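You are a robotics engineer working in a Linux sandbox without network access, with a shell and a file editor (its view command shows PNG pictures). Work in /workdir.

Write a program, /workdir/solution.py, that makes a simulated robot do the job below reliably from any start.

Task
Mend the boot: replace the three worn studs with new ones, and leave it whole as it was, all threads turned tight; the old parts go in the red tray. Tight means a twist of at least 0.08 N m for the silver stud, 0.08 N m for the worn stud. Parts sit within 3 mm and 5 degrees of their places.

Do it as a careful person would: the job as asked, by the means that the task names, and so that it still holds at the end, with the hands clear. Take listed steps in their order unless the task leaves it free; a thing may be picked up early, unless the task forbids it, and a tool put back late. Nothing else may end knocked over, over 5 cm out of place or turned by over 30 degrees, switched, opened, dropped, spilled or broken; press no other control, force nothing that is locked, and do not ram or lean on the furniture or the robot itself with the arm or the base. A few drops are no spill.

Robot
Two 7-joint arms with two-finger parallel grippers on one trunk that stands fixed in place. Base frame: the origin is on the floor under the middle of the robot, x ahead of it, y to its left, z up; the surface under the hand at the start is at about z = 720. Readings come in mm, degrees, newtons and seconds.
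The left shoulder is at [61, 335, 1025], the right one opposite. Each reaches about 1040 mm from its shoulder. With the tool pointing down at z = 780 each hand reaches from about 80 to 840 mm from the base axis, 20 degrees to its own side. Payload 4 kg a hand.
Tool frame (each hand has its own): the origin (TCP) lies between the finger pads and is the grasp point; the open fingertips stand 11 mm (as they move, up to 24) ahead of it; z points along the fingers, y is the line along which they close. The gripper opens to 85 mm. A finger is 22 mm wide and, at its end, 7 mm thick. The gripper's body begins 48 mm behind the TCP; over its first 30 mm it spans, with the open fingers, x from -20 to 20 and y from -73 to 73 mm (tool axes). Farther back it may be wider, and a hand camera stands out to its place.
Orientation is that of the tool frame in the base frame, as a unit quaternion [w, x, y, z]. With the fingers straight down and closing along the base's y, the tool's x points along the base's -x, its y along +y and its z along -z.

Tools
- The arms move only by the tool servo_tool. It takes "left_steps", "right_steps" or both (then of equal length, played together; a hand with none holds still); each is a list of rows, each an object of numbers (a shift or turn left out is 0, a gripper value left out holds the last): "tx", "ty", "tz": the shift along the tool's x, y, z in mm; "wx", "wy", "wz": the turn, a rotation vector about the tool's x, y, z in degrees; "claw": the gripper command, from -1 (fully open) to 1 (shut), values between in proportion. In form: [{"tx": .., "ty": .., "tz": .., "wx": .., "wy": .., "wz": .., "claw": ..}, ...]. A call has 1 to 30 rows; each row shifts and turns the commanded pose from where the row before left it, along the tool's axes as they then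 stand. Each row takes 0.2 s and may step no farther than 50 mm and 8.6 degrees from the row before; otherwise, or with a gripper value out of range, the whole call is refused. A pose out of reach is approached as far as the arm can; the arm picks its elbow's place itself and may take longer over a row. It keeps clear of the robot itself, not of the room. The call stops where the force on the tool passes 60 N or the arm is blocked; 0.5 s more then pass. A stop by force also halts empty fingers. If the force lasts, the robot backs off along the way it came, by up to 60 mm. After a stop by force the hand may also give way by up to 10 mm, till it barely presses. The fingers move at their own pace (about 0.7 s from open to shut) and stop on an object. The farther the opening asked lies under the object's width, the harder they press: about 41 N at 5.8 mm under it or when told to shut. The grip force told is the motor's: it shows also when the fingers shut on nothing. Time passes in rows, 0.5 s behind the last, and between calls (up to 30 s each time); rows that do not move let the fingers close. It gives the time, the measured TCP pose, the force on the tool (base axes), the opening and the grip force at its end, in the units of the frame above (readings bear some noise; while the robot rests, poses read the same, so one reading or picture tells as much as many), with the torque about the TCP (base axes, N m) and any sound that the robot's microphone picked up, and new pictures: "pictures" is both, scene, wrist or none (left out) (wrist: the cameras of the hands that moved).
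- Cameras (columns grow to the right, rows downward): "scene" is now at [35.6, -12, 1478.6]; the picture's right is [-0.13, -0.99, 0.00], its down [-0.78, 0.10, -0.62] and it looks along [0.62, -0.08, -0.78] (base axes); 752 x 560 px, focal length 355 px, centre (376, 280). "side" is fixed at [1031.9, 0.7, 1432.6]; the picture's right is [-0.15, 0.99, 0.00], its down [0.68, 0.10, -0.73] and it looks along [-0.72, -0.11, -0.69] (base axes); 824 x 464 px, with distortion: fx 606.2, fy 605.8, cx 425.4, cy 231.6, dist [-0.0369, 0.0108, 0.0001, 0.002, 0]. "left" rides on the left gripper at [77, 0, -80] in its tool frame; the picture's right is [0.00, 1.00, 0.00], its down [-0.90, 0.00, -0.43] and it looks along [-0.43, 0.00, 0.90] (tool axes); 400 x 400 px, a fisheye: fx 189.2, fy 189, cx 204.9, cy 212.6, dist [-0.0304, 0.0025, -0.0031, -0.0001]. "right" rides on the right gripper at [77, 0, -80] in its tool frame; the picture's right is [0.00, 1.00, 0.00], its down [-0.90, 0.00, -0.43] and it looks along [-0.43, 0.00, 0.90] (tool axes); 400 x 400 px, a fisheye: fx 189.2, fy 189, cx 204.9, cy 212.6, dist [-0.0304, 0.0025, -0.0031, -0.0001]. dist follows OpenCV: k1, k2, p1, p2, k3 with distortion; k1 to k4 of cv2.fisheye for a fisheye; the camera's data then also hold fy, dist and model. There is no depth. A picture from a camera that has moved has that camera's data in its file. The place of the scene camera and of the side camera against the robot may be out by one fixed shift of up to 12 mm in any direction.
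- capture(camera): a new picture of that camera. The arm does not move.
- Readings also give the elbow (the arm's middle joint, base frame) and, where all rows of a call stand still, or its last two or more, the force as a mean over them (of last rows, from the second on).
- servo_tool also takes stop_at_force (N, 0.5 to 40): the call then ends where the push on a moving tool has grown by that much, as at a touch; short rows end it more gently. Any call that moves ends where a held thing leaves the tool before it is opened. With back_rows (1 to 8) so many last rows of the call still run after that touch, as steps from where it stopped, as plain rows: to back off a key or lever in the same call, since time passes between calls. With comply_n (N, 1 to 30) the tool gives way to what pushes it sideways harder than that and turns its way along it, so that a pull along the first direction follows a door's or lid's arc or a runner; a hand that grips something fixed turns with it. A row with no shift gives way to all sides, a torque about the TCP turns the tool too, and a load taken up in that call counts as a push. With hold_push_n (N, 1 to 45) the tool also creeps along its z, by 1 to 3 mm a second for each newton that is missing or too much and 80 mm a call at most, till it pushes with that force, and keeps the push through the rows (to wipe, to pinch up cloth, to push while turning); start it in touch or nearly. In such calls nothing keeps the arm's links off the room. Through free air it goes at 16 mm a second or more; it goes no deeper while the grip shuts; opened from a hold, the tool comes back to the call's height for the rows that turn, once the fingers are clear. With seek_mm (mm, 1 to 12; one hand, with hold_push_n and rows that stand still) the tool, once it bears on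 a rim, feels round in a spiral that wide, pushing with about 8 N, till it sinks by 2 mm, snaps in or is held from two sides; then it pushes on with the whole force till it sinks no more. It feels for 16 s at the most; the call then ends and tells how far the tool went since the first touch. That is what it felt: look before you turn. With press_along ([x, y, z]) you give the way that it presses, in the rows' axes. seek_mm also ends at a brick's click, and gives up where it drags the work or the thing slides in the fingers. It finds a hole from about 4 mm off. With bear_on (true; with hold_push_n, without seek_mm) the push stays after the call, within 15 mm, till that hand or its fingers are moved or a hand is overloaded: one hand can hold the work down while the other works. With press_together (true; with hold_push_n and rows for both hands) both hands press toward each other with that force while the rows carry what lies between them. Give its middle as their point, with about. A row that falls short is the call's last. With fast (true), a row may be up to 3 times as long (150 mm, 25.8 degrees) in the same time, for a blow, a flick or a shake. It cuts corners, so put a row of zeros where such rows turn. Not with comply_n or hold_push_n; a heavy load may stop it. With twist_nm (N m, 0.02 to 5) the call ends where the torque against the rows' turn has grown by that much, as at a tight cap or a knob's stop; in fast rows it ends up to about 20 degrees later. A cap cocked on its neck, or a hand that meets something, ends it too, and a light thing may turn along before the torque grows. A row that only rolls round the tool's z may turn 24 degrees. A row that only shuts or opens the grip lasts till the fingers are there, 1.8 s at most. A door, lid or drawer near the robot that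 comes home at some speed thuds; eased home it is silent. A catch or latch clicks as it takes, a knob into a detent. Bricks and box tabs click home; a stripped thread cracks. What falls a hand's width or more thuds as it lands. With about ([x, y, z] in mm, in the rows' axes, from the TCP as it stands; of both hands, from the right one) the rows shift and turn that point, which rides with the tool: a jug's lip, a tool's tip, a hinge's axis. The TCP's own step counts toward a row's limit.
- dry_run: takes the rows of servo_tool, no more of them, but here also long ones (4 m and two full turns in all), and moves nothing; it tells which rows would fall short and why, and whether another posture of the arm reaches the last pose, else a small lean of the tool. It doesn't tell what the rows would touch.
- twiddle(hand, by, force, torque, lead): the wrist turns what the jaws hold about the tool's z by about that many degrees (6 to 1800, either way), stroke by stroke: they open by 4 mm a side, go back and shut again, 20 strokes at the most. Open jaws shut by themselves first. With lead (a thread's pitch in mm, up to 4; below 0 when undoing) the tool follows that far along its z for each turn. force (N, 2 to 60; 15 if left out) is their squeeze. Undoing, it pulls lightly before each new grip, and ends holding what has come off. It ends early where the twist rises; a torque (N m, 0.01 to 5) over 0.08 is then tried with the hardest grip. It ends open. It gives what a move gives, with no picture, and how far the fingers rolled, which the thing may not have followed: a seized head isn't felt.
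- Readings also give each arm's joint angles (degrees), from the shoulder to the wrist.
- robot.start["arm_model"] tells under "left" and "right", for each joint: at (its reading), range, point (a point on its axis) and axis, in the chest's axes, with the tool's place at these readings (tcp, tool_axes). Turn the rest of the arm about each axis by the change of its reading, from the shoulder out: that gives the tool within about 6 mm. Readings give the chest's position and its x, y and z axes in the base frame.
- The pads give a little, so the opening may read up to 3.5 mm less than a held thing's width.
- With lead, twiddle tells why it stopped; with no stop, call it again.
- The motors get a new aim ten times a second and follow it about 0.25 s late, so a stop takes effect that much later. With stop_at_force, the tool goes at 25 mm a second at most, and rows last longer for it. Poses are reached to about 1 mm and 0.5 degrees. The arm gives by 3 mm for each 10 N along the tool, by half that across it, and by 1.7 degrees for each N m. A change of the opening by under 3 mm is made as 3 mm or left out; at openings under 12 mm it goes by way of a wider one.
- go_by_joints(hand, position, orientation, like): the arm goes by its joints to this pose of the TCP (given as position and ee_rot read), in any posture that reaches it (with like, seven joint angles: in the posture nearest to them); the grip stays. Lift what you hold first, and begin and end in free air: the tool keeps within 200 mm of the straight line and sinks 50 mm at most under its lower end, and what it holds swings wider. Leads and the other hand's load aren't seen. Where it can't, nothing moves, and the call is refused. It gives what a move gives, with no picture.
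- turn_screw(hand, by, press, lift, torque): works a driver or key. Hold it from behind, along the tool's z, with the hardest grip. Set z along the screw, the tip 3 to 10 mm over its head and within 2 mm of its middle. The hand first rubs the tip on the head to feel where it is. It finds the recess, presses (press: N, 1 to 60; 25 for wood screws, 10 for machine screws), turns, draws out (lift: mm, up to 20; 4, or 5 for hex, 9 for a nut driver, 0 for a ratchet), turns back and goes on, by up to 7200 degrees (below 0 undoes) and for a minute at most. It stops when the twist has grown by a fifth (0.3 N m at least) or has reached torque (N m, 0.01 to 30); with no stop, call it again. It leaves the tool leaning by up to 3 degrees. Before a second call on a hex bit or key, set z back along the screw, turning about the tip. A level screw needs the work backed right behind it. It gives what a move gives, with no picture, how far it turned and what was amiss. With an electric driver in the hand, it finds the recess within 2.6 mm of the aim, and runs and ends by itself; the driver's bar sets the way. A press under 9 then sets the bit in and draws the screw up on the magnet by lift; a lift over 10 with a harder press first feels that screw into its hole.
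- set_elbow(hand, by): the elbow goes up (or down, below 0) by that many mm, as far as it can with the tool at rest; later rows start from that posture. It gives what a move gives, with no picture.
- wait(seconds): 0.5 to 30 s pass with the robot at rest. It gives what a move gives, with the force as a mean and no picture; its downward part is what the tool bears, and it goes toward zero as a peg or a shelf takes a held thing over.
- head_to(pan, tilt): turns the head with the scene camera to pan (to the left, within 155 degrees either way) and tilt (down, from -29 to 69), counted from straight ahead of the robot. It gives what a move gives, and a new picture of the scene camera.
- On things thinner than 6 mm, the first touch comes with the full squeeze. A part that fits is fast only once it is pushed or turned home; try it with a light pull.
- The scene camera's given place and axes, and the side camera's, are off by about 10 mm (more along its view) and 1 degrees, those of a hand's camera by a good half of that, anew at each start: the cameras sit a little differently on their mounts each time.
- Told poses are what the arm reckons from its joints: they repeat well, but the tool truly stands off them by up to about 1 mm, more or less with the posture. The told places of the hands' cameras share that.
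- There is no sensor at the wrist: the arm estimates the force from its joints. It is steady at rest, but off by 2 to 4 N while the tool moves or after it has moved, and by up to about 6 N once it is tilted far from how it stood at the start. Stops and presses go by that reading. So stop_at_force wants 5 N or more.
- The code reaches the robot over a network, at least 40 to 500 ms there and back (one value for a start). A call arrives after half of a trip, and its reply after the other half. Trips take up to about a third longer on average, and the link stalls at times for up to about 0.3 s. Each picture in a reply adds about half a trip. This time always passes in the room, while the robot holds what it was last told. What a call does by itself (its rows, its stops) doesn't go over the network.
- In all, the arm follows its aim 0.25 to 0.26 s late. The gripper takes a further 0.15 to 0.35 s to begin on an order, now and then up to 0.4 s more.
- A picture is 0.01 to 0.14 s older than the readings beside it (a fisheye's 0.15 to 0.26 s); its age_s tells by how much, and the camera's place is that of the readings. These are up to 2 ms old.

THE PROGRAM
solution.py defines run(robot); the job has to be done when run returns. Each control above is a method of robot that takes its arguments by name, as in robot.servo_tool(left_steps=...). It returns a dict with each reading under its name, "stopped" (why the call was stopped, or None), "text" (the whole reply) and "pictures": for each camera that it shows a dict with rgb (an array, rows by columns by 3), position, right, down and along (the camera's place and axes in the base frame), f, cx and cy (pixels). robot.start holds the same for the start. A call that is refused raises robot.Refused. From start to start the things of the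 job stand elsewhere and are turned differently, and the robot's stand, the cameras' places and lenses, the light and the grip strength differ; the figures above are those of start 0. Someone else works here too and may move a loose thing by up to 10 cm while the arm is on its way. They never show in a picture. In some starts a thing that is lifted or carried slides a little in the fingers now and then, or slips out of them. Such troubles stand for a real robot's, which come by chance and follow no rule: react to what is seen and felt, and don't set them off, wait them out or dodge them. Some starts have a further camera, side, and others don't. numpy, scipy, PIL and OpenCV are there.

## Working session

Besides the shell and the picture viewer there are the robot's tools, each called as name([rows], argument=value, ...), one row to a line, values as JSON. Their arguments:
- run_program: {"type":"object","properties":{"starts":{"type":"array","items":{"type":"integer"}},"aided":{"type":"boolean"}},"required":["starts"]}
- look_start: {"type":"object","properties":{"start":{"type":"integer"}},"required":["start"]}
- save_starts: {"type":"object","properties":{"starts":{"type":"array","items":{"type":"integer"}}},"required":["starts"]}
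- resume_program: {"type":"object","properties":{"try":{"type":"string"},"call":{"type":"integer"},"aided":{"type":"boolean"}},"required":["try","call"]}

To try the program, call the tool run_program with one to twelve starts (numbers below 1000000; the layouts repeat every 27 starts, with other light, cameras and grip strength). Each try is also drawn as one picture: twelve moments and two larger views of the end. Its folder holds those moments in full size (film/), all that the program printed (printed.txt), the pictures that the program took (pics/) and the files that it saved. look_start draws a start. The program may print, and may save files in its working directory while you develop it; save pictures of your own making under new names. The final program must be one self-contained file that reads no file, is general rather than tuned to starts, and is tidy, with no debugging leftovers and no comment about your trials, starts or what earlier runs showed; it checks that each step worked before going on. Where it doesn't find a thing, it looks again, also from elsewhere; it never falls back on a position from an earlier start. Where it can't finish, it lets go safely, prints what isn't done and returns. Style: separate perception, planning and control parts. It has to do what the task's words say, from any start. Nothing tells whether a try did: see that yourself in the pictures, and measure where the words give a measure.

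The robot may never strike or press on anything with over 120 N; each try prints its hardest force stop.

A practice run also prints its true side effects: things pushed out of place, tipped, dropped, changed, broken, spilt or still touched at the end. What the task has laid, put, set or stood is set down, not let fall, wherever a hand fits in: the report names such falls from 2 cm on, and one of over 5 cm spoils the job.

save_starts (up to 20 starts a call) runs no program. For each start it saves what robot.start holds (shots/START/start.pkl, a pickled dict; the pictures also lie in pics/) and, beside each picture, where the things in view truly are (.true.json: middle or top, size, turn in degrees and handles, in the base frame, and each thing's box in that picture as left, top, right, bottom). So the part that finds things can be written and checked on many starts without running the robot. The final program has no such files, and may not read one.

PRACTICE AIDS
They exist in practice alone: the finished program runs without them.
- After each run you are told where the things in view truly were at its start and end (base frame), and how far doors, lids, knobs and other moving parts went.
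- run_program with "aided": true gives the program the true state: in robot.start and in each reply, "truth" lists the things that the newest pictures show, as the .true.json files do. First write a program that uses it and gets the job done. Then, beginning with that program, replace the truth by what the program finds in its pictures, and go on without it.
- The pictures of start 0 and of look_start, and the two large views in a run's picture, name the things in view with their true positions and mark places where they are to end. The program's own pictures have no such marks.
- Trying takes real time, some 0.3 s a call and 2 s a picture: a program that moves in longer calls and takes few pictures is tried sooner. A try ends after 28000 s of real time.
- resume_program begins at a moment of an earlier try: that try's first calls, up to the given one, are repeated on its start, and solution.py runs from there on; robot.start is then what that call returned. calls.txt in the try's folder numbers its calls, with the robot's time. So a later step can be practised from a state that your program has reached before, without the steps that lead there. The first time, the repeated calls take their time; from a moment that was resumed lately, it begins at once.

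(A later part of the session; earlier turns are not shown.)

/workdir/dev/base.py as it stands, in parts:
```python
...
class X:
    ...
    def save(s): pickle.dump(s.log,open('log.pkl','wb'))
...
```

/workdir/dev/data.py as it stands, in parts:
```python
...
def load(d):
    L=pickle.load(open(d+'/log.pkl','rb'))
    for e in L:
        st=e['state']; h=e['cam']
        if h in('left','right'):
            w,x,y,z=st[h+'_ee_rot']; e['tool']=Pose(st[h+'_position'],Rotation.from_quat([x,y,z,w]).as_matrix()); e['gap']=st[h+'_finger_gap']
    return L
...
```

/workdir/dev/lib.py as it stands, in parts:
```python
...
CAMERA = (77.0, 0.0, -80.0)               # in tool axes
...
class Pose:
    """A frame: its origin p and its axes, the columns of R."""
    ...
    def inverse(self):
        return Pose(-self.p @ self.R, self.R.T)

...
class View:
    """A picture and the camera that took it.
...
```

run_program(starts=[124,125,126,127,128,129,130,131,132,133,134,135])

```text
start 124: the program ran to its end; ended at 1356 s after 496 calls; force stops 0; side effects: none; picture: runs/025_start124/film.png
truly, at the start (base frame, mm): silver stud middle [533.0, -273.0, 737.0], turned 110.0 degrees; silver stud middle [686.0, 93.0, 858.0], turned -90.0 degrees; silver stud middle [634.0, -50.0, 858.0], turned -90.0 degrees; silver stud middle [628.0, -187.0, 737.0], turned 26.0 degrees; silver stud middle [459.0, -209.0, 737.0], turned -152.0 degrees; silver stud middle [693.0, -107.0, 858.0], turned -90.0 degrees; worn stud middle [644.0, 93.0, 856.0], turned -90.0 degrees; worn stud middle [693.0, -50.0, 856.0], turned -90.0 degrees; worn stud middle [641.0, -107.0, 856.0], turned -90.0 degrees; stud tray top [515.0, 155.0, 733.0], turned -90.0 degrees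; red tray middle [515.0, 155.0, 740.0], turned -90.0 degrees; blue football boot middle [665.0, -15.0, 790.0], turned -90.0 degrees
truly, at the end (base frame, mm): silver stud middle [644.0, 93.0, 858.0], turned 61.0 degrees; silver stud middle [686.0, 93.0, 858.0], turned -90.0 degrees; silver stud middle [635.0, -51.0, 858.0], turned -90.0 degrees; silver stud middle [642.0, -107.0, 858.0], turned 104.0 degrees; silver stud middle [694.0, -50.0, 858.0], turned 108.0 degrees; silver stud middle [694.0, -107.0, 858.0], turned -90.0 degrees; worn stud middle [514.0, 154.0, 742.0], turned -1.0 degrees; worn stud middle [516.0, 120.0, 742.0], turned -180.0 degrees; worn stud middle [516.0, 189.0, 742.0], turned -180.0 degrees; stud tray top [515.0, 155.0, 733.0], turned -90.0 degrees; lasted black shoe middle [515.0, 590.0, 786.0], turned -90.0 degrees; soling cradle middle [515.0, 590.0, 754.0], turned -90.0 degrees; new rubber outsole middle [620.0, 320.0, 731.0], turned -180.0 degrees

start 125: the program ran to its end; ended at 1339 s after 547 calls; force stops 0; side effects: none; picture: runs/025_start125/film.png
truly, at the start (base frame, mm): silver stud middle [590.0, 115.0, 737.0], turned 162.0 degrees; silver stud middle [686.0, 93.0, 858.0], turned -90.0 degrees; silver stud middle [634.0, -50.0, 858.0], turned -90.0 degrees; silver stud middle [459.0, -165.0, 738.0], turned 58.0 degrees; silver stud middle [594.0, -190.0, 737.0], turned -110.0 degrees; silver stud middle [693.0, -107.0, 858.0], turned -90.0 degrees; worn stud middle [644.0, 93.0, 856.0], turned -90.0 degrees; worn stud middle [693.0, -50.0, 856.0], turned -90.0 degrees; worn stud middle [641.0, -107.0, 856.0], turned -90.0 degrees; stud tray top [517.0, 73.0, 733.0], turned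 -90.0 degrees; red tray middle [517.0, 73.0, 740.0], turned -90.0 degrees; new rubber outsole middle [620.0, 320.0, 731.0], turned -180.0 degrees; blue football boot middle [665.0, -15.0, 790.0], turned -90.0 degrees; stud changing board middle [615.0, -15.0, 730.0], turned -90.0 degrees
truly, at the end (base frame, mm): silver stud middle [641.0, -108.0, 858.0], turned 106.0 degrees; silver stud middle [686.0, 91.0, 858.0], turned -90.0 degrees; silver stud middle [634.0, -51.0, 858.0], turned -90.0 degrees; silver stud middle [644.0, 92.0, 858.0], turned 121.0 degrees; silver stud middle [693.0, -52.0, 858.0], turned 109.0 degrees; silver stud middle [693.0, -109.0, 858.0], turned -90.0 degrees; worn stud middle [518.0, 71.0, 742.0], turned 0.0 degrees; worn stud middle [518.0, 37.0, 742.0], turned -180.0 degrees; worn stud middle [517.0, 105.0, 742.0], turned -180.0 degrees; stud tray top [517.0, 72.0, 733.0], turned -90.0 degrees; lasted black shoe middle [515.0, 590.0, 786.0], turned -90.0 degrees; soling cradle middle [515.0, 590.0, 754.0], turned -90.0 degrees; new rubber outsole middle [620.0, 320.0, 731.0], turned -180.0 degrees
Setback: the stud slipped out of the fingers.
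Setback: the stud is no longer where it was.

start 126: the program ran to its end; ended at 1218 s after 497 calls; force stops 0; side effects: none; picture: runs/025_start126/film.png
truly, at the start (base frame, mm): silver stud middle [496.0, -325.0, 737.0], turned -51.0 degrees; silver stud middle [564.0, -543.0, 858.0], turned 90.0 degrees; silver stud middle [616.0, -400.0, 858.0], turned 90.0 degrees; silver stud middle [672.0, -321.0, 737.0], turned -132.0 degrees; silver stud middle [704.0, -444.0, 737.0], turned 143.0 degrees; silver stud middle [557.0, -343.0, 858.0], turned 90.0 degrees; worn stud middle [606.0, -543.0, 856.0], turned 90.0 degrees; worn stud middle [557.0, -400.0, 856.0], turned 90.0 degrees; worn stud middle [609.0, -343.0, 856.0], turned 90.0 degrees; stud tray top [725.0, -544.0, 733.0], turned 172.0 degrees; blue football boot middle [585.0, -435.0, 790.0], turned 90.0 degrees; stud changing board middle [635.0, -435.0, 730.0], turned 90.0 degrees
truly, at the end (base frame, mm): silver stud middle [604.0, -542.0, 858.0], turned 62.0 degrees; silver stud middle [562.0, -542.0, 858.0], turned 90.0 degrees; silver stud middle [614.0, -399.0, 858.0], turned 90.0 degrees; silver stud middle [555.0, -399.0, 858.0], turned 78.0 degrees; silver stud middle [607.0, -342.0, 858.0], turned 83.0 degrees; silver stud middle [555.0, -342.0, 858.0], turned 90.0 degrees; worn stud middle [743.0, -529.0, 742.0], turned 172.0 degrees; worn stud middle [690.0, -537.0, 742.0], turned -98.0 degrees; worn stud middle [738.0, -563.0, 742.0], turned 172.0 degrees; stud tray top [724.0, -544.0, 733.0], turned 172.0 degrees; blue football boot middle [583.0, -434.0, 790.0], turned 90.0 degrees; stud changing board middle [634.0, -435.0, 730.0], turned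 90.0 degrees; red tray middle [724.0, -544.0, 740.0], turned 172.0 degrees; new rubber outsole middle [630.0, -770.0, 731.0], turned 0.0 degrees
Setback: the stud slipped out of the fingers.

start 127: the program ran to its end; ended at 1292 s after 477 calls; force stops 0; side effects: none; picture: runs/025_start127/film.png
truly, at the start (base frame, mm): silver stud middle [564.0, -182.0, 738.0], turned 94.0 degrees; silver stud middle [686.0, -7.0, 858.0], turned -90.0 degrees; silver stud middle [634.0, -150.0, 858.0], turned -90.0 degrees; silver stud middle [757.0, -107.0, 737.0], turned 32.0 degrees; silver stud middle [527.0, -105.0, 737.0], turned 131.0 degrees; silver stud middle [693.0, -207.0, 858.0], turned -90.0 degrees; worn stud middle [644.0, -7.0, 856.0], turned -90.0 degrees; worn stud middle [693.0, -150.0, 856.0], turned -90.0 degrees; worn stud middle [641.0, -207.0, 856.0], turned -90.0 degrees; stud tray top [515.0, 55.0, 733.0], turned -90.0 degrees; red tray middle [515.0, 55.0, 740.0], turned -90.0 degrees; new rubber outsole middle [620.0, 220.0, 731.0], turned -180.0 degrees; blue football boot middle [665.0, -115.0, 790.0], turned -90.0 degrees
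truly, at the end (base frame, mm): silver stud middle [641.0, -205.0, 858.0], turned -85.0 degrees; silver stud middle [686.0, -5.0, 858.0], turned -90.0 degrees; silver stud middle [634.0, -148.0, 858.0], turned -90.0 degrees; silver stud middle [644.0, -5.0, 858.0], turned -67.0 degrees; silver stud middle [693.0, -148.0, 858.0], turned -94.0 degrees; silver stud middle [693.0, -205.0, 858.0], turned -90.0 degrees; worn stud middle [514.0, 58.0, 742.0], turned 120.0 degrees; worn stud middle [514.0, 23.0, 742.0], turned 180.0 degrees; worn stud middle [515.0, 90.0, 742.0], turned 180.0 degrees; stud tray top [515.0, 56.0, 733.0], turned -90.0 degrees; lasted black shoe middle [515.0, 490.0, 786.0], turned -90.0 degrees; soling cradle middle [515.0, 490.0, 754.0], turned -90.0 degrees; brown leather quarter middle [660.0, 703.0, 721.0], turned 90.0 degrees; black shoe upper middle [772.0, 630.0, 756.0], turned 128.0 degrees

start 128: the program ran to its end; ended at 1317 s after 482 calls; force stops 0; side effects: none; picture: runs/025_start128/film.png
truly, at the start (base frame, mm): silver stud middle [583.0, -102.0, 737.0], turned 63.0 degrees; silver stud middle [686.0, 93.0, 858.0], turned -90.0 degrees; silver stud middle [634.0, -50.0, 858.0], turned -90.0 degrees; silver stud middle [813.0, -140.0, 728.0], turned -1.0 degrees; silver stud middle [581.0, -155.0, 737.0], turned 37.0 degrees; silver stud middle [693.0, -107.0, 858.0], turned -90.0 degrees; worn stud middle [644.0, 93.0, 856.0], turned -90.0 degrees; worn stud middle [693.0, -50.0, 856.0], turned -90.0 degrees; worn stud middle [641.0, -107.0, 856.0], turned -90.0 degrees; stud tray top [504.0, 14.0, 733.0], turned -123.0 degrees; red tray middle [504.0, 14.0, 740.0], turned -123.0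 degrees; blue football boot middle [665.0, -15.0, 790.0], turned -90.0 degrees; stud changing board middle [615.0, -15.0, 730.0], turned -90.0 degrees
truly, at the end (base frame, mm): silver stud middle [641.0, -107.0, 858.0], turned -76.0 degrees; silver stud middle [686.0, 93.0, 858.0], turned -90.0 degrees; silver stud middle [634.0, -50.0, 858.0], turned -90.0 degrees; silver stud middle [644.0, 93.0, 858.0], turned 122.0 degrees; silver stud middle [693.0, -50.0, 858.0], turned -72.0 degrees; silver stud middle [693.0, -107.0, 858.0], turned -90.0 degrees; worn stud middle [504.0, 14.0, 742.0], turned -34.0 degrees; worn stud middle [486.0, -15.0, 742.0], turned 147.0 degrees; worn stud middle [523.0, 42.0, 742.0], turned 147.0 degrees; stud tray top [504.0, 14.0, 733.0], turned -123.0 degrees; lasted black shoe middle [515.0, 590.0, 786.0], turned -90.0 degrees; soling cradle middle [515.0, 590.0, 754.0], turned -90.0 degrees; new rubber outsole middle [620.0, 320.0, 731.0], turned -180.0 degrees

start 129: the program ran to its end; ended at 1321 s after 503 calls; force stops 0; side effects: none; picture: runs/025_start129/film.png
truly, at the start (base frame, mm): silver stud middle [706.0, 69.0, 737.0], turned -37.0 degrees; silver stud middle [686.0, -7.0, 858.0], turned -90.0 degrees; silver stud middle [634.0, -150.0, 858.0], turned -90.0 degrees; silver stud middle [585.0, -357.0, 737.0], turned -159.0 degrees; silver stud middle [580.0, -150.0, 737.0], turned -150.0 degrees; silver stud middle [693.0, -207.0, 858.0], turned -90.0 degrees; worn stud middle [644.0, -7.0, 856.0], turned -90.0 degrees; worn stud middle [693.0, -150.0, 856.0], turned -90.0 degrees; worn stud middle [641.0, -207.0, 856.0], turned -90.0 degrees; stud tray top [515.0,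 55.0, 733.0], turned -90.0 degrees; red tray middle [515.0, 55.0, 740.0], turned -90.0 degrees; blue football boot middle [665.0, -115.0, 790.0], turned -90.0 degrees; stud changing board middle [615.0, -115.0, 730.0], turned -90.0 degrees; new rubber outsole middle [620.0, 220.0, 731.0], turned -180.0 degrees
truly, at the end (base frame, mm): silver stud middle [643.0, -6.0, 858.0], turned 113.0 degrees; silver stud middle [685.0, -7.0, 858.0], turned -90.0 degrees; silver stud middle [633.0, -149.0, 858.0], turned -90.0 degrees; silver stud middle [692.0, -150.0, 858.0], turned -80.0 degrees; silver stud middle [640.0, -206.0, 858.0], turned 97.0 degrees; silver stud middle [692.0, -207.0, 858.0], turned -90.0 degrees; worn stud middle [514.0, 55.0, 742.0], turned -180.0 degrees; worn stud middle [514.0, 21.0, 742.0], turned -180.0 degrees; worn stud middle [513.0, 90.0, 742.0], turned -180.0 degrees; stud tray top [515.0, 55.0, 733.0], turned -90.0 degrees; lasted black shoe middle [515.0, 490.0, 786.0], turned -90.0 degrees; soling cradle middle [515.0, 490.0, 754.0], turned -90.0 degrees; black shoe upper middle [772.0, 630.0, 756.0], turned 128.0 degrees

start 130: the program ran to its end; ended at 1849 s after 700 calls; force stops 0; side effects: none; picture: runs/025_start130/film.png
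truly, at the start (base frame, mm): silver stud middle [594.0, -29.0, 737.0], turned 113.0 degrees; silver stud middle [686.0, -107.0, 858.0], turned -90.0 degrees; silver stud middle [634.0, -250.0, 858.0], turned -90.0 degrees; silver stud middle [712.0, -397.0, 737.0], turned -126.0 degrees; silver stud middle [754.0, -344.0, 737.0], turned -157.0 degrees; silver stud middle [693.0, -307.0, 858.0], turned -90.0 degrees; worn stud middle [644.0, -107.0, 856.0], turned -90.0 degrees; worn stud middle [693.0, -250.0, 856.0], turned -90.0 degrees; worn stud middle [641.0, -307.0, 856.0], turned -90.0 degrees; stud tray top [512.0, -174.0, 733.0], turned 122.0 degrees; new rubber outsole middle [620.0, 120.0, 731.0], turned -180.0 degrees; blue football boot middle [665.0, -215.0, 790.0], turned -90.0 degrees; red tray middle [512.0, -174.0, 740.0], turned 122.0 degrees
truly, at the end (base frame, mm): silver stud middle [643.0, -109.0, 858.0], turned -74.0 degrees; silver stud middle [685.0, -109.0, 858.0], turned -90.0 degrees; silver stud middle [633.0, -252.0, 858.0], turned -90.0 degrees; silver stud middle [489.0, -316.0, 747.0], turned 100.0 degrees; silver stud middle [639.0, -309.0, 858.0], turned -94.0 degrees; silver stud middle [691.0, -309.0, 858.0], turned -90.0 degrees; worn stud middle [494.0, -147.0, 742.0], turned 31.0 degrees; worn stud middle [512.0, -176.0, 742.0], turned 32.0 degrees; worn stud middle [529.0, -204.0, 742.0], turned 32.0 degrees; stud tray top [512.0, -174.0, 733.0], turned 122.0 degrees; lasted black shoe middle [515.0, 390.0, 786.0], turned -90.0 degrees; soling cradle middle [515.0, 390.0, 754.0], turned -90.0 degrees; brown leather quarter middle [660.0, 603.0, 721.0], turned 90.0 degrees; black shoe upper middle [772.0, 530.0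, 756.0], turned 128.0 degrees; blue football boot middle [664.0, -217.0, 790.0], turned -90.0 degrees; stud changing board middle [615.0, -216.0, 730.0], turned -90.0 degrees
Setback: there is no room to grip the stud in the block.
Setback: there is no room to grip the stud in the block.
Setback: there is no room to grip the stud in the block.
Setback: the new stud is not where it was seen.
Setback: the fingers shut to 0 mm, which is not a stud.
Setback: there is no room to grip the stud in the block.
Setback: there is no room to grip the stud in the block.
Setback: the new stud is not where it was seen.
Setback: the new stud is not where it was seen.
Setback: the new stud is not where it was seen.
Setback: the new stud is not where it was seen.
Not done: socket 4 has no tight new stud.

start 131: the program ran to its end; ended at 1260 s after 523 calls; force stops 0; side effects: none; picture: runs/025_start131/film.png
truly, at the start (base frame, mm): silver stud middle [513.0, -65.0, 737.0], turned 14.0 degrees; silver stud middle [686.0, 93.0, 858.0], turned -90.0 degrees; silver stud middle [634.0, -50.0, 858.0], turned -90.0 degrees; silver stud middle [743.0, -159.0, 737.0], turned -28.0 degrees; silver stud middle [455.0, -204.0, 737.0], turned 123.0 degrees; silver stud middle [693.0, -107.0, 858.0], turned -90.0 degrees; worn stud middle [644.0, 93.0, 856.0], turned -90.0 degrees; worn stud middle [693.0, -50.0, 856.0], turned -90.0 degrees; worn stud middle [641.0, -107.0, 856.0], turned -90.0 degrees; stud tray top [517.0, 46.0, 733.0], turned -177.0 degrees; red tray middle [517.0, 46.0, 740.0], turned -177.0 degrees; blue football boot middle [665.0, -15.0, 790.0], turned -90.0 degrees
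truly, at the end (base frame, mm): silver stud middle [693.0, -49.0, 858.0], turned -73.0 degrees; silver stud middle [686.0, 94.0, 858.0], turned -90.0 degrees; silver stud middle [634.0, -49.0, 858.0], turned -90.0 degrees; silver stud middle [644.0, 94.0, 858.0], turned -59.0 degrees; silver stud middle [641.0, -106.0, 858.0], turned -75.0 degrees; silver stud middle [693.0, -106.0, 858.0], turned -90.0 degrees; worn stud middle [517.0, 47.0, 742.0], turned -89.0 degrees; worn stud middle [551.0, 47.0, 742.0], turned -88.0 degrees; worn stud middle [483.0, 45.0, 742.0], turned 92.0 degrees; stud tray top [517.0, 46.0, 733.0], turned -177.0 degrees; lasted black shoe middle [515.0, 590.0, 786.0], turned -90.0 degrees; soling cradle middle [515.0, 590.0, 754.0], turned -90.0 degrees; new rubber outsole middle [620.0, 320.0, 731.0], turned -180.0 degrees

start 132: the program ran to its end; ended at 1272 s after 504 calls; force stops 0; side effects: none; picture: runs/025_start132/film.png
truly, at the start (base frame, mm): silver stud middle [759.0, -442.0, 737.0], turned 75.0 degrees; silver stud middle [564.0, -543.0, 858.0], turned 90.0 degrees; silver stud middle [616.0, -400.0, 858.0], turned 90.0 degrees; silver stud middle [679.0, -281.0, 737.0], turned -90.0 degrees; silver stud middle [492.0, -330.0, 737.0], turned -41.0 degrees; silver stud middle [557.0, -343.0, 858.0], turned 90.0 degrees; worn stud middle [606.0, -543.0, 856.0], turned 90.0 degrees; worn stud middle [557.0, -400.0, 856.0], turned 90.0 degrees; worn stud middle [609.0, -343.0, 856.0], turned 90.0 degrees; stud tray top [724.0, -543.0, 733.0], turned -157.0 degrees; blue football boot middle [585.0, -435.0, 790.0], turned 90.0 degrees; new rubber outsole middle [630.0, -770.0, 731.0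], turned 0.0 degrees; stud changing board middle [635.0, -435.0, 730.0], turned 90.0 degrees; red tray middle [724.0, -543.0, 740.0], turned -157.0 degrees; order sheet middle [330.0, -840.0, 720.0], its own corners [[231.0, -777.0, 720.0], [220.0, -881.0, 720.0], [429.0, -903.0, 720.0], [440.0, -799.0, 721.0]], 100% lying open
truly, at the end (base frame, mm): silver stud middle [608.0, -345.0, 858.0], turned 82.0 degrees; silver stud middle [563.0, -545.0, 858.0], turned 90.0 degrees; silver stud middle [615.0, -402.0, 858.0], turned 90.0 degrees; silver stud middle [556.0, -402.0, 858.0], turned 75.0 degrees; silver stud middle [605.0, -545.0, 858.0], turned 64.0 degrees; silver stud middle [556.0, -345.0, 858.0], turned 90.0 degrees; worn stud middle [724.0, -543.0, 742.0], turned -67.0 degrees; worn stud middle [755.0, -531.0, 742.0], turned -67.0 degrees; worn stud middle [692.0, -557.0, 742.0], turned -67.0 degrees; stud tray top [724.0, -544.0, 733.0], turned -157.0 degrees; blue football boot middle [584.0, -437.0, 790.0], turned 90.0 degrees; stud changing board middle [635.0, -436.0, 730.0], turned 90.0 degrees; red tray middle [724.0, -544.0, 740.0], turned -157.0 degrees; new rubber outsole middle [630.0, -770.0, 731.0], turned 0.0 degrees

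start 133: the program ran to its end; ended at 1485 s after 582 calls; force stops 0; side effects: none; picture: runs/025_start133/film.png
truly, at the start (base frame, mm): silver stud middle [598.0, -190.0, 737.0], turned 47.0 degrees; silver stud middle [686.0, 143.0, 858.0], turned -90.0 degrees; silver stud middle [634.0, 0.0, 858.0], turned -90.0 degrees; silver stud middle [568.0, 53.0, 737.0], turned 171.0 degrees; silver stud middle [507.0, -214.0, 738.0], turned 44.0 degrees; silver stud middle [693.0, -57.0, 858.0], turned -90.0 degrees; worn stud middle [644.0, 143.0, 856.0], turned -90.0 degrees; worn stud middle [693.0, 0.0, 856.0], turned -90.0 degrees; worn stud middle [641.0, -57.0, 856.0], turned -90.0 degrees; stud tray top [515.0, 205.0, 733.0], turned -90.0 degrees; red tray middle [515.0, 205.0, 740.0], turned -90.0 degrees; blue football boot middle [665.0, 35.0, 790.0], turned -90.0 degrees; stud changing board middle [615.0, 35.0, 730.0], turned -90.0 degrees; new rubber outsole middle [620.0, 370.0, 731.0], turned -180.0 degrees
truly, at the end (base frame, mm): silver stud middle [691.0, 0.0, 858.0], turned 80.0 degrees; silver stud middle [685.0, 143.0, 858.0], turned -91.0 degrees; silver stud middle [632.0, 0.0, 858.0], turned -91.0 degrees; silver stud middle [639.0, -57.0, 858.0], turned 108.0 degrees; silver stud middle [643.0, 143.0, 858.0], turned 126.0 degrees; silver stud middle [691.0, -57.0, 858.0], turned -91.0 degrees; worn stud middle [533.0, 222.0, 742.0], turned 90.0 degrees; worn stud middle [497.0, 220.0, 741.0], turned 155.0 degrees; worn stud middle [513.0, 172.0, 742.0], turned 180.0 degrees; stud tray top [515.0, 205.0, 733.0], turned -90.0 degrees; lasted black shoe middle [515.0, 640.0, 786.0], turned -90.0 degrees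; soling cradle middle [515.0, 640.0, 754.0], turned -90.0 degrees; new rubber outsole middle [620.0, 370.0, 731.0], turned -180.0 degrees; red tray middle [515.0, 205.0, 740.0], turned -90.0 degrees

start 134: the program ran to its end; ended at 1425 s after 603 calls; force stops 0; side effects: none; picture: runs/025_start134/film.png
truly, at the start (base frame, mm): silver stud middle [575.0, -164.0, 737.0], turned 106.0 degrees; silver stud middle [686.0, 143.0, 858.0], turned -90.0 degrees; silver stud middle [634.0, 0.0, 858.0], turned -90.0 degrees; silver stud middle [562.0, 108.0, 737.0], turned -39.0 degrees; silver stud middle [506.0, 67.0, 737.0], turned 32.0 degrees; silver stud middle [693.0, -57.0, 858.0], turned -90.0 degrees; worn stud middle [644.0, 143.0, 856.0], turned -90.0 degrees; worn stud middle [693.0, 0.0, 856.0], turned -90.0 degrees; worn stud middle [641.0, -57.0, 856.0], turned -90.0 degrees; stud tray top [515.0, 205.0, 733.0], turned -90.0 degrees; blue football boot middle [665.0, 35.0, 790.0], turned -90.0 degrees; red tray middle [515.0, 205.0, 740.0], turned -90.0 degrees; stud changing board middle [615.0, 35.0, 730.0], turned -90.0 degrees
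truly, at the end (base frame, mm): silver stud middle [691.0, -1.0, 858.0], turned 81.0 degrees; silver stud middle [685.0, 142.0, 858.0], turned -91.0 degrees; silver stud middle [632.0, -1.0, 858.0], turned -91.0 degrees; silver stud middle [639.0, -58.0, 858.0], turned -131.0 degrees; silver stud middle [643.0, 142.0, 858.0], turned 125.0 degrees; silver stud middle [691.0, -58.0, 858.0], turned -91.0 degrees; worn stud middle [534.0, 222.0, 742.0], turned 90.0 degrees; worn stud middle [498.0, 218.0, 741.0], turned 154.0 degrees; worn stud middle [514.0, 170.0, 742.0], turned 120.0 degrees; stud tray top [515.0, 205.0, 733.0], turned -90.0 degrees; lasted black shoe middle [515.0, 640.0, 786.0], turned -90.0 degrees; soling cradle middle [515.0, 640.0, 754.0], turned -90.0 degrees; new rubber outsole middle [620.0, 370.0, 731.0], turned -180.0 degrees; red tray middle [515.0, 205.0, 740.0], turned -90.0 degrees
Setback: the stud slipped out of the fingers.

start 135: the program ran to its end; ended at 1171 s after 476 calls; force stops 0; side effects: none; picture: runs/025_start135/film.png
truly, at the start (base frame, mm): silver stud middle [590.0, -254.0, 737.0], turned 157.0 degrees; silver stud middle [686.0, 93.0, 858.0], turned -90.0 degrees; silver stud middle [634.0, -50.0, 858.0], turned -90.0 degrees; silver stud middle [575.0, -180.0, 737.0], turned 28.0 degrees; silver stud middle [482.0, -22.0, 737.0], turned 119.0 degrees; silver stud middle [693.0, -107.0, 858.0], turned -90.0 degrees; worn stud middle [644.0, 93.0, 856.0], turned -90.0 degrees; worn stud middle [693.0, -50.0, 856.0], turned -90.0 degrees; worn stud middle [641.0, -107.0, 856.0], turned -90.0 degrees; stud tray top [528.0, 79.0, 733.0], turned -21.0 degrees; red tray middle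 [528.0, 79.0, 740.0], turned -21.0 degrees; blue football boot middle [665.0, -15.0, 790.0], turned -90.0 degrees; stud changing board middle [615.0, -15.0, 730.0], turned -90.0 degrees
truly, at the end (base frame, mm): silver stud middle [695.0, -49.0, 858.0], turned -72.0 degrees; silver stud middle [687.0, 94.0, 858.0], turned -89.0 degrees; silver stud middle [636.0, -50.0, 858.0], turned -89.0 degrees; silver stud middle [644.0, -107.0, 858.0], turned 106.0 degrees; silver stud middle [645.0, 93.0, 858.0], turned 62.0 degrees; silver stud middle [696.0, -106.0, 858.0], turned -89.0 degrees; worn stud middle [529.0, 78.0, 742.0], turned 39.0 degrees; worn stud middle [562.0, 67.0, 742.0], turned -112.0 degrees; worn stud middle [499.0, 91.0, 742.0], turned 68.0 degrees; stud tray top [529.0, 79.0, 733.0], turned -21.0 degrees; lasted black shoe middle [515.0, 590.0, 786.0], turned -90.0 degrees; soling cradle middle [515.0, 590.0, 754.0], turned -90.0 degrees; new rubber outsole middle [620.0, 320.0, 731.0], turned -180.0 degrees
```

View /workdir/runs/025_start130/film.png

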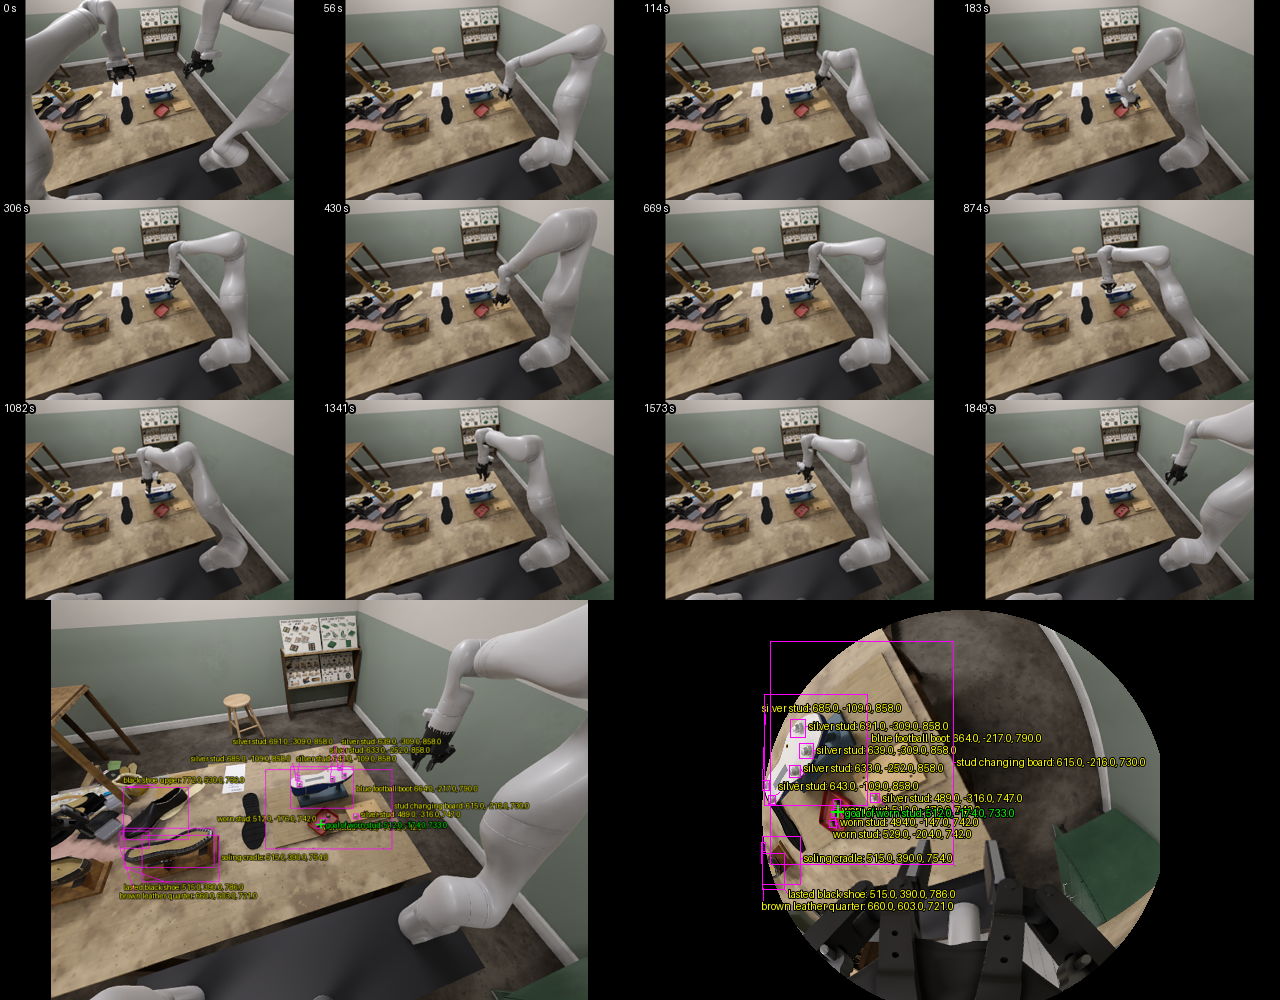

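```bash
cd /workdir; ls runs/025_start130; ls runs/025_start130/pics | wc -l; head -5 runs/025_start130/calls.txt; grep -n -i "joints\|capture" runs/025_start130/calls.txt | awk '{print}' | tail -130 | cut -c1-110 | head -140
```

```text
calls.txt
film
film.png
pics
printed.txt
solution.py
406
1 1.0 s servo_tool
2 9.2 s go_by_joints
3 10.3 s servo_tool
4 18.6 s go_by_joints
5 22.2 s servo_tool
323:323 830.3 s capture
325:325 835.4 s capture
356:356 949.6 s capture
358:358 953.9 s capture
362:362 961.6 s capture
365:365 968.0 s capture
367:367 972.9 s capture
369:369 977.6 s capture
371:371 982.3 s capture
411:411 1111.8 s capture
413:413 1116.5 s capture
415:415 1121.7 s capture
417:417 1126.8 s capture
449:449 1238.9 s capture
451:451 1243.3 s capture
455:455 1250.9 s capture
458:458 1257.6 s capture
460:460 1262.5 s capture
462:462 1266.8 s capture
464:464 1271.5 s capture
467:467 1280.8 s go_by_joints
469:469 1284.9 s capture
471:471 1288.0 s capture
473:473 1290.9 s capture
475:475 1293.8 s capture
477:477 1297.1 s capture
479:479 1300.0 s capture
481:481 1303.0 s capture
483:483 1308.7 s capture
485:485 1312.2 s capture
487:487 1328.4 s capture
489:489 1332.9 s capture
491:491 1337.4 s capture
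494:494 1347.0 s go_by_joints
496:496 1351.1 s capture
498:498 1354.0 s capture
500:500 1356.9 s capture
502:502 1359.8 s capture
504:504 1363.1 s capture
506:506 1366.0 s capture
508:508 1368.9 s capture
510:510 1374.6 s capture
512:512 1378.1 s capture
514:514 1392.3 s capture
516:516 1396.9 s capture
518:518 1401.4 s capture
520:520 1408.5 s capture
530:530 1426.4 s go_by_joints
532:532 1431.1 s capture
534:534 1434.2 s capture
536:536 1437.1 s capture
538:538 1440.0 s capture
540:540 1443.3 s capture
542:542 1446.3 s capture
544:544 1449.2 s capture
546:546 1454.9 s capture
548:548 1458.4 s capture
550:550 1476.7 s capture
552:552 1481.4 s capture
554:554 1486.7 s capture
556:556 1492.6 s capture
558:558 1496.9 s capture
560:560 1501.7 s capture
563:563 1510.8 s go_by_joints
565:565 1515.1 s capture
567:567 1518.2 s capture
569:569 1521.2 s capture
571:571 1524.1 s capture
573:573 1527.4 s capture
575:575 1530.3 s capture
577:577 1533.3 s capture
579:579 1539.0 s capture
581:581 1542.5 s capture
583:583 1558.0 s capture
585:585 1562.7 s capture
587:587 1567.5 s capture
589:589 1573.4 s capture
591:591 1578.4 s capture
593:593 1583.1 s capture
596:596 1591.0 s go_by_joints
598:598 1595.3 s capture
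600:600 1598.4 s capture
602:602 1601.3 s capture
604:604 1604.2 s capture
606:606 1607.5 s capture
608:608 1610.5 s capture
610:610 1613.4 s capture
612:612 1619.1 s capture
614:614 1622.6 s capture
616:616 1638.7 s capture
618:618 1643.4 s capture
621:621 1654.9 s go_by_joints
623:623 1659.0 s capture
625:625 1662.1 s capture
627:627 1665.0 s capture
629:629 1667.9 s capture
631:631 1671.2 s capture
633:633 1674.1 s capture
635:635 1677.0 s capture
637:637 1682.7 s capture
639:639 1686.2 s capture
641:641 1701.5 s capture
643:643 1706.0 s capture
645:645 1710.5 s capture
648:648 1721.8 s go_by_joints
650:650 1726.0 s capture
652:652 1729.1 s capture
654:654 1732.0 s capture
656:656 1734.9 s capture
658:658 1738.2 s capture
660:660 1741.2 s capture
662:662 1744.1 s capture
664:664 1749.8 s capture
666:666 1753.3 s capture
668:668 1766.7 s capture
670:670 1771.1 s capture
672:672 1775.7 s capture
675:675 1785.0 s go_by_joints
677:677 1789.1 s capture
679:679 1792.4 s capture
681:681 1795.3 s capture
683:683 1798.2 s capture
685:685 1801.5 s capture
687:687 1804.4 s capture
689:689 1807.3 s capture
691:691 1813.0 s capture
693:693 1816.3 s capture
695:695 1832.2 s capture
697:697 1836.9 s capture
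700:700 1848.4 s go_by_joints
```

```bash
cd /workdir; ls runs/025_start130/pics | grep png | tr '\n' ' '; cat dev/mont.py; cat runs/025_start130/pics/$(ls runs/025_start130/pics | grep json | tail -1)
```

```text
000_left.png 000_right.png 000_scene.png 000_side.png 008_right.png 011_right.png 013_right.png 016_right.png 018_right.png 021_right.png 023_right.png 026_right.png 029_right.png 031_right.png 034_right.png 036_right.png 039_right.png 041_right.png 050_right.png 052_right.png 055_right.png 058_right.png 071_right.png 073_right.png 076_right.png 101_right.png 103_right.png 106_right.png 108_right.png 148_right.png 150_right.png 155_right.png 158_right.png 161_right.png 163_right.png 165_right.png 171_right.png 173_right.png 175_right.png 177_right.png 179_right.png 181_right.png 183_right.png 186_right.png 188_right.png 190_right.png 193_right.png 195_right.png 197_right.png 199_right.png 201_right.png 207_right.png 209_right.png 211_right.png 213_right.png 215_right.png 218_right.png 220_right.png 222_right.png 224_right.png 227_right.png 229_right.png 231_right.png 233_right.png 247_right.png 250_right.png 252_right.png 276_right.png 278_right.png 281_right.png 283_right.png 285_right.png 287_right.png 329_right.png 332_right.png 334_right.png 336_right.png 347_right.png 350_right.png 352_right.png 366_right.png 368_right.png 371_right.png 373_right.png 406_right.png 408_right.png 412_right.png 415_right.png 418_right.png 420_right.png 422_right.png 464_right.png 466_right.png 468_right.png 470_right.png 504_right.png 506_right.png 510_right.png 513_right.png 515_right.png 517_right.png 520_right.png 525_right.png 527_right.png 529_right.png 531_right.png 533_right.png 535_right.png 537_right.png 539_right.png 541_right.png 543_right.png 545_right.png 547_right.png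 553_right.png 555_right.png 557_right.png 559_right.png 561_right.png 563_right.png 565_right.png 567_right.png 569_right.png 571_right.png 573_right.png 575_right.png 577_right.png 590_right.png 592_right.png 594_right.png 596_right.png 598_right.png 600_right.png 602_right.png 604_right.png 606_right.png 608_right.png 610_right.png 612_right.png 615_right.png 617_right.png 619_right.png 624_right.png 626_right.png 628_right.png 630_right.png 632_right.png 634_right.png 636_right.png 638_right.png 640_right.png 642_right.png 644_right.png 646_right.png 649_right.png 651_right.png 653_right.png 658_right.png 660_right.png 662_right.png 664_right.png 666_right.png 668_right.png 670_right.png 672_right.png 674_right.png 676_right.png 678_right.png 684_right.png 686_right.png 688_right.png 690_right.png 692_right.png 694_right.png 696_right.png 698_right.png 700_right.png 702_right.png 704_right.png 706_right.png 711_right.png 713_right.png 715_right.png 717_right.png 719_right.png 721_right.png 723_right.png 726_right.png 728_right.png 730_right.png 732_right.png 734_right.png 739_right.png 741_right.png 743_right.png 745_right.png 747_right.png 749_right.png 751_right.png 753_right.png 755_right.png 757_right.png 759_right.png import pickle,sys
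from PIL import Image, ImageDraw
def montage(log,tags=None,box=None,scale=1,cols=4,out='/workdir/m1.png'):
    L=[e for e in log if tags is None or e['tag'] in tags]
    ims=[]
    for e in L:
        m=Image.fromarray(e['pic']['rgb'])
        if box: m=m.crop(box)
        m=m.resize((int(m.width*scale),int(m.height*scale)),Image.BICUBIC)
        ImageDraw.Draw(m).text((3,3),e['tag'],fill=(255,0,255)); ims.append(m)
    w,h=ims[0].size
    W=Image.new('RGB',(w*cols,h*((len(ims)+cols-1)//cols)))
    for i,m in enumerate(ims): W.paste(m,((i%cols)*w,(i//cols)*h))
    W.save(out)
{"position": [463.6, -464.0, 889.5], "right": [-0.9789, 0.204, 0.0041], "down": [0.1857, 0.8825, 0.4321], "along": [0.0845, 0.4237, -0.9018], "f": 189.2, "cx": 204.9, "cy": 212.6, "fy": 189.0, "dist": [-0.0304, 0.0025, -0.0031, -0.0001], "model": "fisheye", "age_s": 0.162}
```

```bash
cd /workdir; python - <<'P'
from PIL import Image, ImageDraw
import json
ns=[510,513,515,517,520,525,527,529,531,533,535,537]
W=Image.new('RGB',(1600,1200))
for i,n in enumerate(ns):
    m=Image.open(f'runs/025_start130/pics/{n:03d}_right.png').convert('RGB'); ImageDraw.Draw(m).text((3,3),str(n),fill=(255,0,255)); W.paste(m,(i%4*400,i//4*400))
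    print(n,json.load(open(f'runs/025_start130/pics/{n:03d}_right.json'))['position'])
W.save('m1.png')
P
```

```text
510 [551.6, -242.0, 840.1]
513 [722.5, -291.8, 992.6]
515 [711.6, -203.5, 992.4]
517 [518.4, -272.9, 887.9]
520 [520.1, -357.4, 888.0]
525 [605.6, -222.4, 1079.4]
527 [756.5, -55.2, 1029.0]
529 [753.4, -246.1, 1030.1]
531 [728.2, -435.5, 1030.2]
533 [479.2, -441.4, 1029.4]
535 [478.9, -248.6, 1029.4]
537 [483.5, -60.0, 1029.8]
```

View /workdir/m1.png

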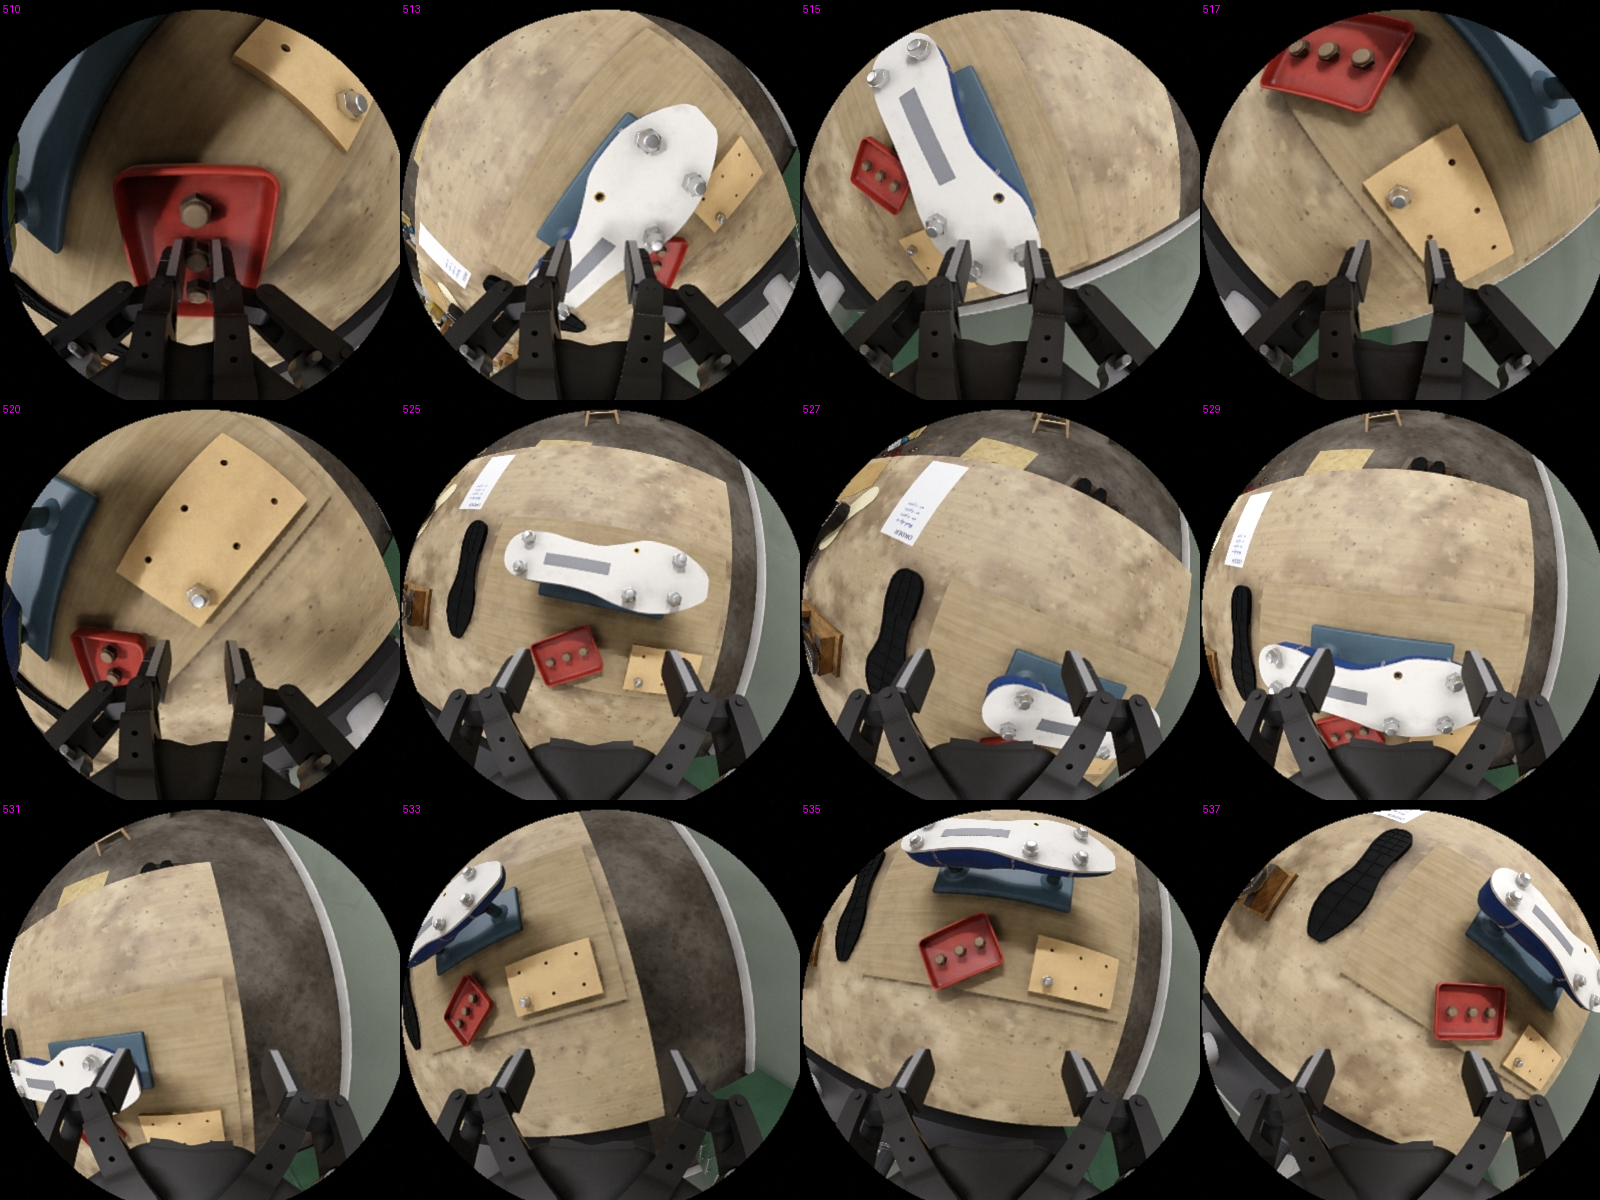

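```bash
cd /workdir; cat > dev/frompics.py <<'P'
import json,glob,numpy as np
from PIL import Image
from lib import *
CAM_R=np.array([[0,1,0],[-0.9,0,-0.43],[-0.43,0,0.9]],float).T
U,_,Vt=np.linalg.svd(CAM_R); CAM_R=U@Vt
def pic(run,n):
    f=glob.glob(f'/workdir/runs/{run}/pics/{n:03d}_*.png'); f=[x for x in f if 'right' in x or 'left' in x][0]
    d=json.load(open(f[:-4]+'.json')); d['rgb']=np.array(Image.open(f).convert('RGB')); return d
def view(run,n,gap,mount=None):
    d=pic(run,n); cam=Pose(d['position'],np.array([d[k] for k in('right','down','along')]).T)
    tool=cam*Pose(CAMERA,CAM_R).inverse()
    return View(d,mount,tool,gap)
def numbers(run): return sorted(int(f.split('/')[-1][:3]) for f in glob.glob(f'/workdir/runs/{run}/pics/*.png') if not f.split('/')[-1].startswith('000'))
P
cd dev; cat > t130.py <<'P'
from frompics import *
R='025_start130'
for n in numbers(R):
    if n<60 or n>500: print(n,pic(R,n)['position'],end=' | ')
P
python t130.py
```

```text
8 [611.7, -243.1, 1080.4] | 11 [605.0, -223.3, 1080.4] | 13 [755.1, -54.6, 1029.9] | 16 [753.4, -245.7, 1030.5] | 18 [729.2, -436.3, 1029.5] | 21 [478.9, -442.0, 1029.7] | 23 [479.3, -247.6, 1029.8] | 26 [483.5, -60.8, 1029.8] | 29 [443.8, -7.3, 1030.4] | 31 [366.9, -250.2, 1030.1] | 34 [490.8, -314.3, 905.8] | 36 [555.0, -331.2, 906.1] | 39 [550.7, -397.8, 905.5] | 41 [483.7, -404.2, 905.8] | 50 [742.3, -467.8, 878.9] | 52 [764.5, -453.6, 877.8] | 55 [710.0, -381.0, 878.4] | 58 [700.4, -491.3, 851.9] | 504 [504.3, -178.4, 916.8] | 506 [551.6, -241.3, 879.9] | 510 [551.6, -242.0, 840.1] | 513 [722.5, -291.8, 992.6] | 515 [711.6, -203.5, 992.4] | 517 [518.4, -272.9, 887.9] | 520 [520.1, -357.4, 888.0] | 525 [605.6, -222.4, 1079.4] | 527 [756.5, -55.2, 1029.0] | 529 [753.4, -246.1, 1030.1] | 531 [728.2, -435.5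, 1030.2] | 533 [479.2, -441.4, 1029.4] | 535 [478.9, -248.6, 1029.4] | 537 [483.5, -60.0, 1029.8] | 539 [443.4, -8.4, 1029.8] | 541 [366.8, -250.3, 1030.0] | 543 [651.3, -223.8, 1001.9] | 545 [730.8, -222.5, 1001.0] | 547 [717.9, -300.8, 1001.6] | 553 [605.0, -222.7, 1078.9] | 555 [755.8, -99.0, 1029.4] | 557 [752.9, -289.9, 1029.7] | 559 [727.8, -480.5, 1030.2] | 561 [479.4, -487.2, 1029.5] | 563 [478.1, -292.8, 1030.0] | 565 [483.6, -105.7, 1030.3] | 567 [443.0, -53.7, 1030.6] | 569 [366.4, -294.9, 1030.8] | 571 [705.7, -203.2, 1004.1] | 573 [735.7, -277.4, 1004.4] | 575 [657.3, -293.3, 1004.3] | 577 [766.3, -229.4, 989.5] | 590 [605.6, -222.6, 1078.9] | 592 [756.0, -54.2, 1029.2] | 594 [753.8, -245.5, 1030.0] | 596 [729.0, -436.0, 1030.8] | 598 [479.2, -440.9, 1029.3] | 600 [478.5, -248.2, 1029.9] | 602 [484.3, -60.2, 1029.9] | 604 [443.8, -7.9, 1029.9] | 606 [366.6, -250.6, 1030.7] | 608 [516.8, -272.7, 892.6] | 610 [519.5, -357.7, 892.9] | 612 [721.9, -294.8, 991.8] | 615 [711.8, -205.4, 992.0] | 617 [518.1, -272.5, 887.3] | 619 [520.8, -358.0, 887.3] | 624 [602.7, -222.0, 1080.1] | 626 [755.5, -53.5, 1030.3] | 628 [753.3, -245.2, 1030.3] | 630 [729.2, -435.8, 1029.8] | 632 [478.9, -441.7, 1029.5] | 634 [477.8, -248.3, 1029.7] | 636 [483.0, -60.6, 1029.8] | 638 [443.7, -8.5, 1030.6] | 640 [366.1, -250.0, 1030.3] | 642 [492.0, -263.7, 891.1] | 644 [542.2, -331.8, 891.5] | 646 [740.2, -268.6, 992.7] | 649 [679.6, -202.0, 992.6] | 651 [488.2, -264.6, 887.1] | 653 [538.3, -333.3, 887.3] | 658 [606.3, -222.8, 1079.6] | 660 [788.0, -86.0, 1029.2] | 662 [785.0, -277.5, 1029.1] | 664 [760.7, -467.4, 1029.6] | 666 [510.8, -473.2, 1029.5] | 668 [510.4, -280.8, 1030.4] | 670 [514.7, -91.7, 1030.1] | 672 [475.4, -41.2, 1030.8] | 674 [397.2, -281.9, 1029.7] | 676 [524.0, -352.9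, 889.2] | 678 [469.0, -417.2, 889.3] | 684 [605.4, -223.4, 1081.1] | 686 [755.7, -54.8, 1030.2] | 688 [753.7, -245.5, 1030.7] | 690 [727.8, -435.2, 1031.0] | 692 [479.3, -442.8, 1029.9] | 694 [478.6, -248.3, 1030.7] | 696 [483.6, -60.2, 1030.1] | 698 [442.9, -8.2, 1029.6] | 700 [366.6, -249.1, 1030.1] | 702 [466.7, -102.8, 882.5] | 704 [542.7, -125.4, 882.6] | 706 [506.3, -196.7, 883.0] | 711 [605.1, -222.6, 1080.1] | 713 [755.8, -54.6, 1029.5] | 715 [753.2, -245.4, 1029.9] | 717 [728.1, -436.3, 1029.9] | 719 [478.8, -441.5, 1029.3] | 721 [478.6, -247.6, 1029.8] | 723 [483.8, -60.1, 1029.9] | 726 [443.7, -8.4, 1030.1] | 728 [366.3, -249.8, 1030.1] | 730 [651.0, -224.3, 1002.1] | 732 [731.1, -222.2, 1002.3] | 734 [718.8, -300.8, 1002.3] | 739 [603.8, -221.4, 1081.2] | 741 [799.9, -54.6, 1031.2] | 743 [797.7, -246.0, 1030.7] | 745 [773.8, -436.4, 1030.6] | 747 [524.5, -440.7, 1030.3] | 749 [523.9, -248.9, 1030.2] | 751 [528.8, -60.6, 1030.0] | 753 [487.7, -7.8, 1030.4] | 755 [411.6, -250.4, 1029.8] | 757 [524.6, -405.6, 890.5] | 759 [463.6, -464.0, 889.5] | 
```

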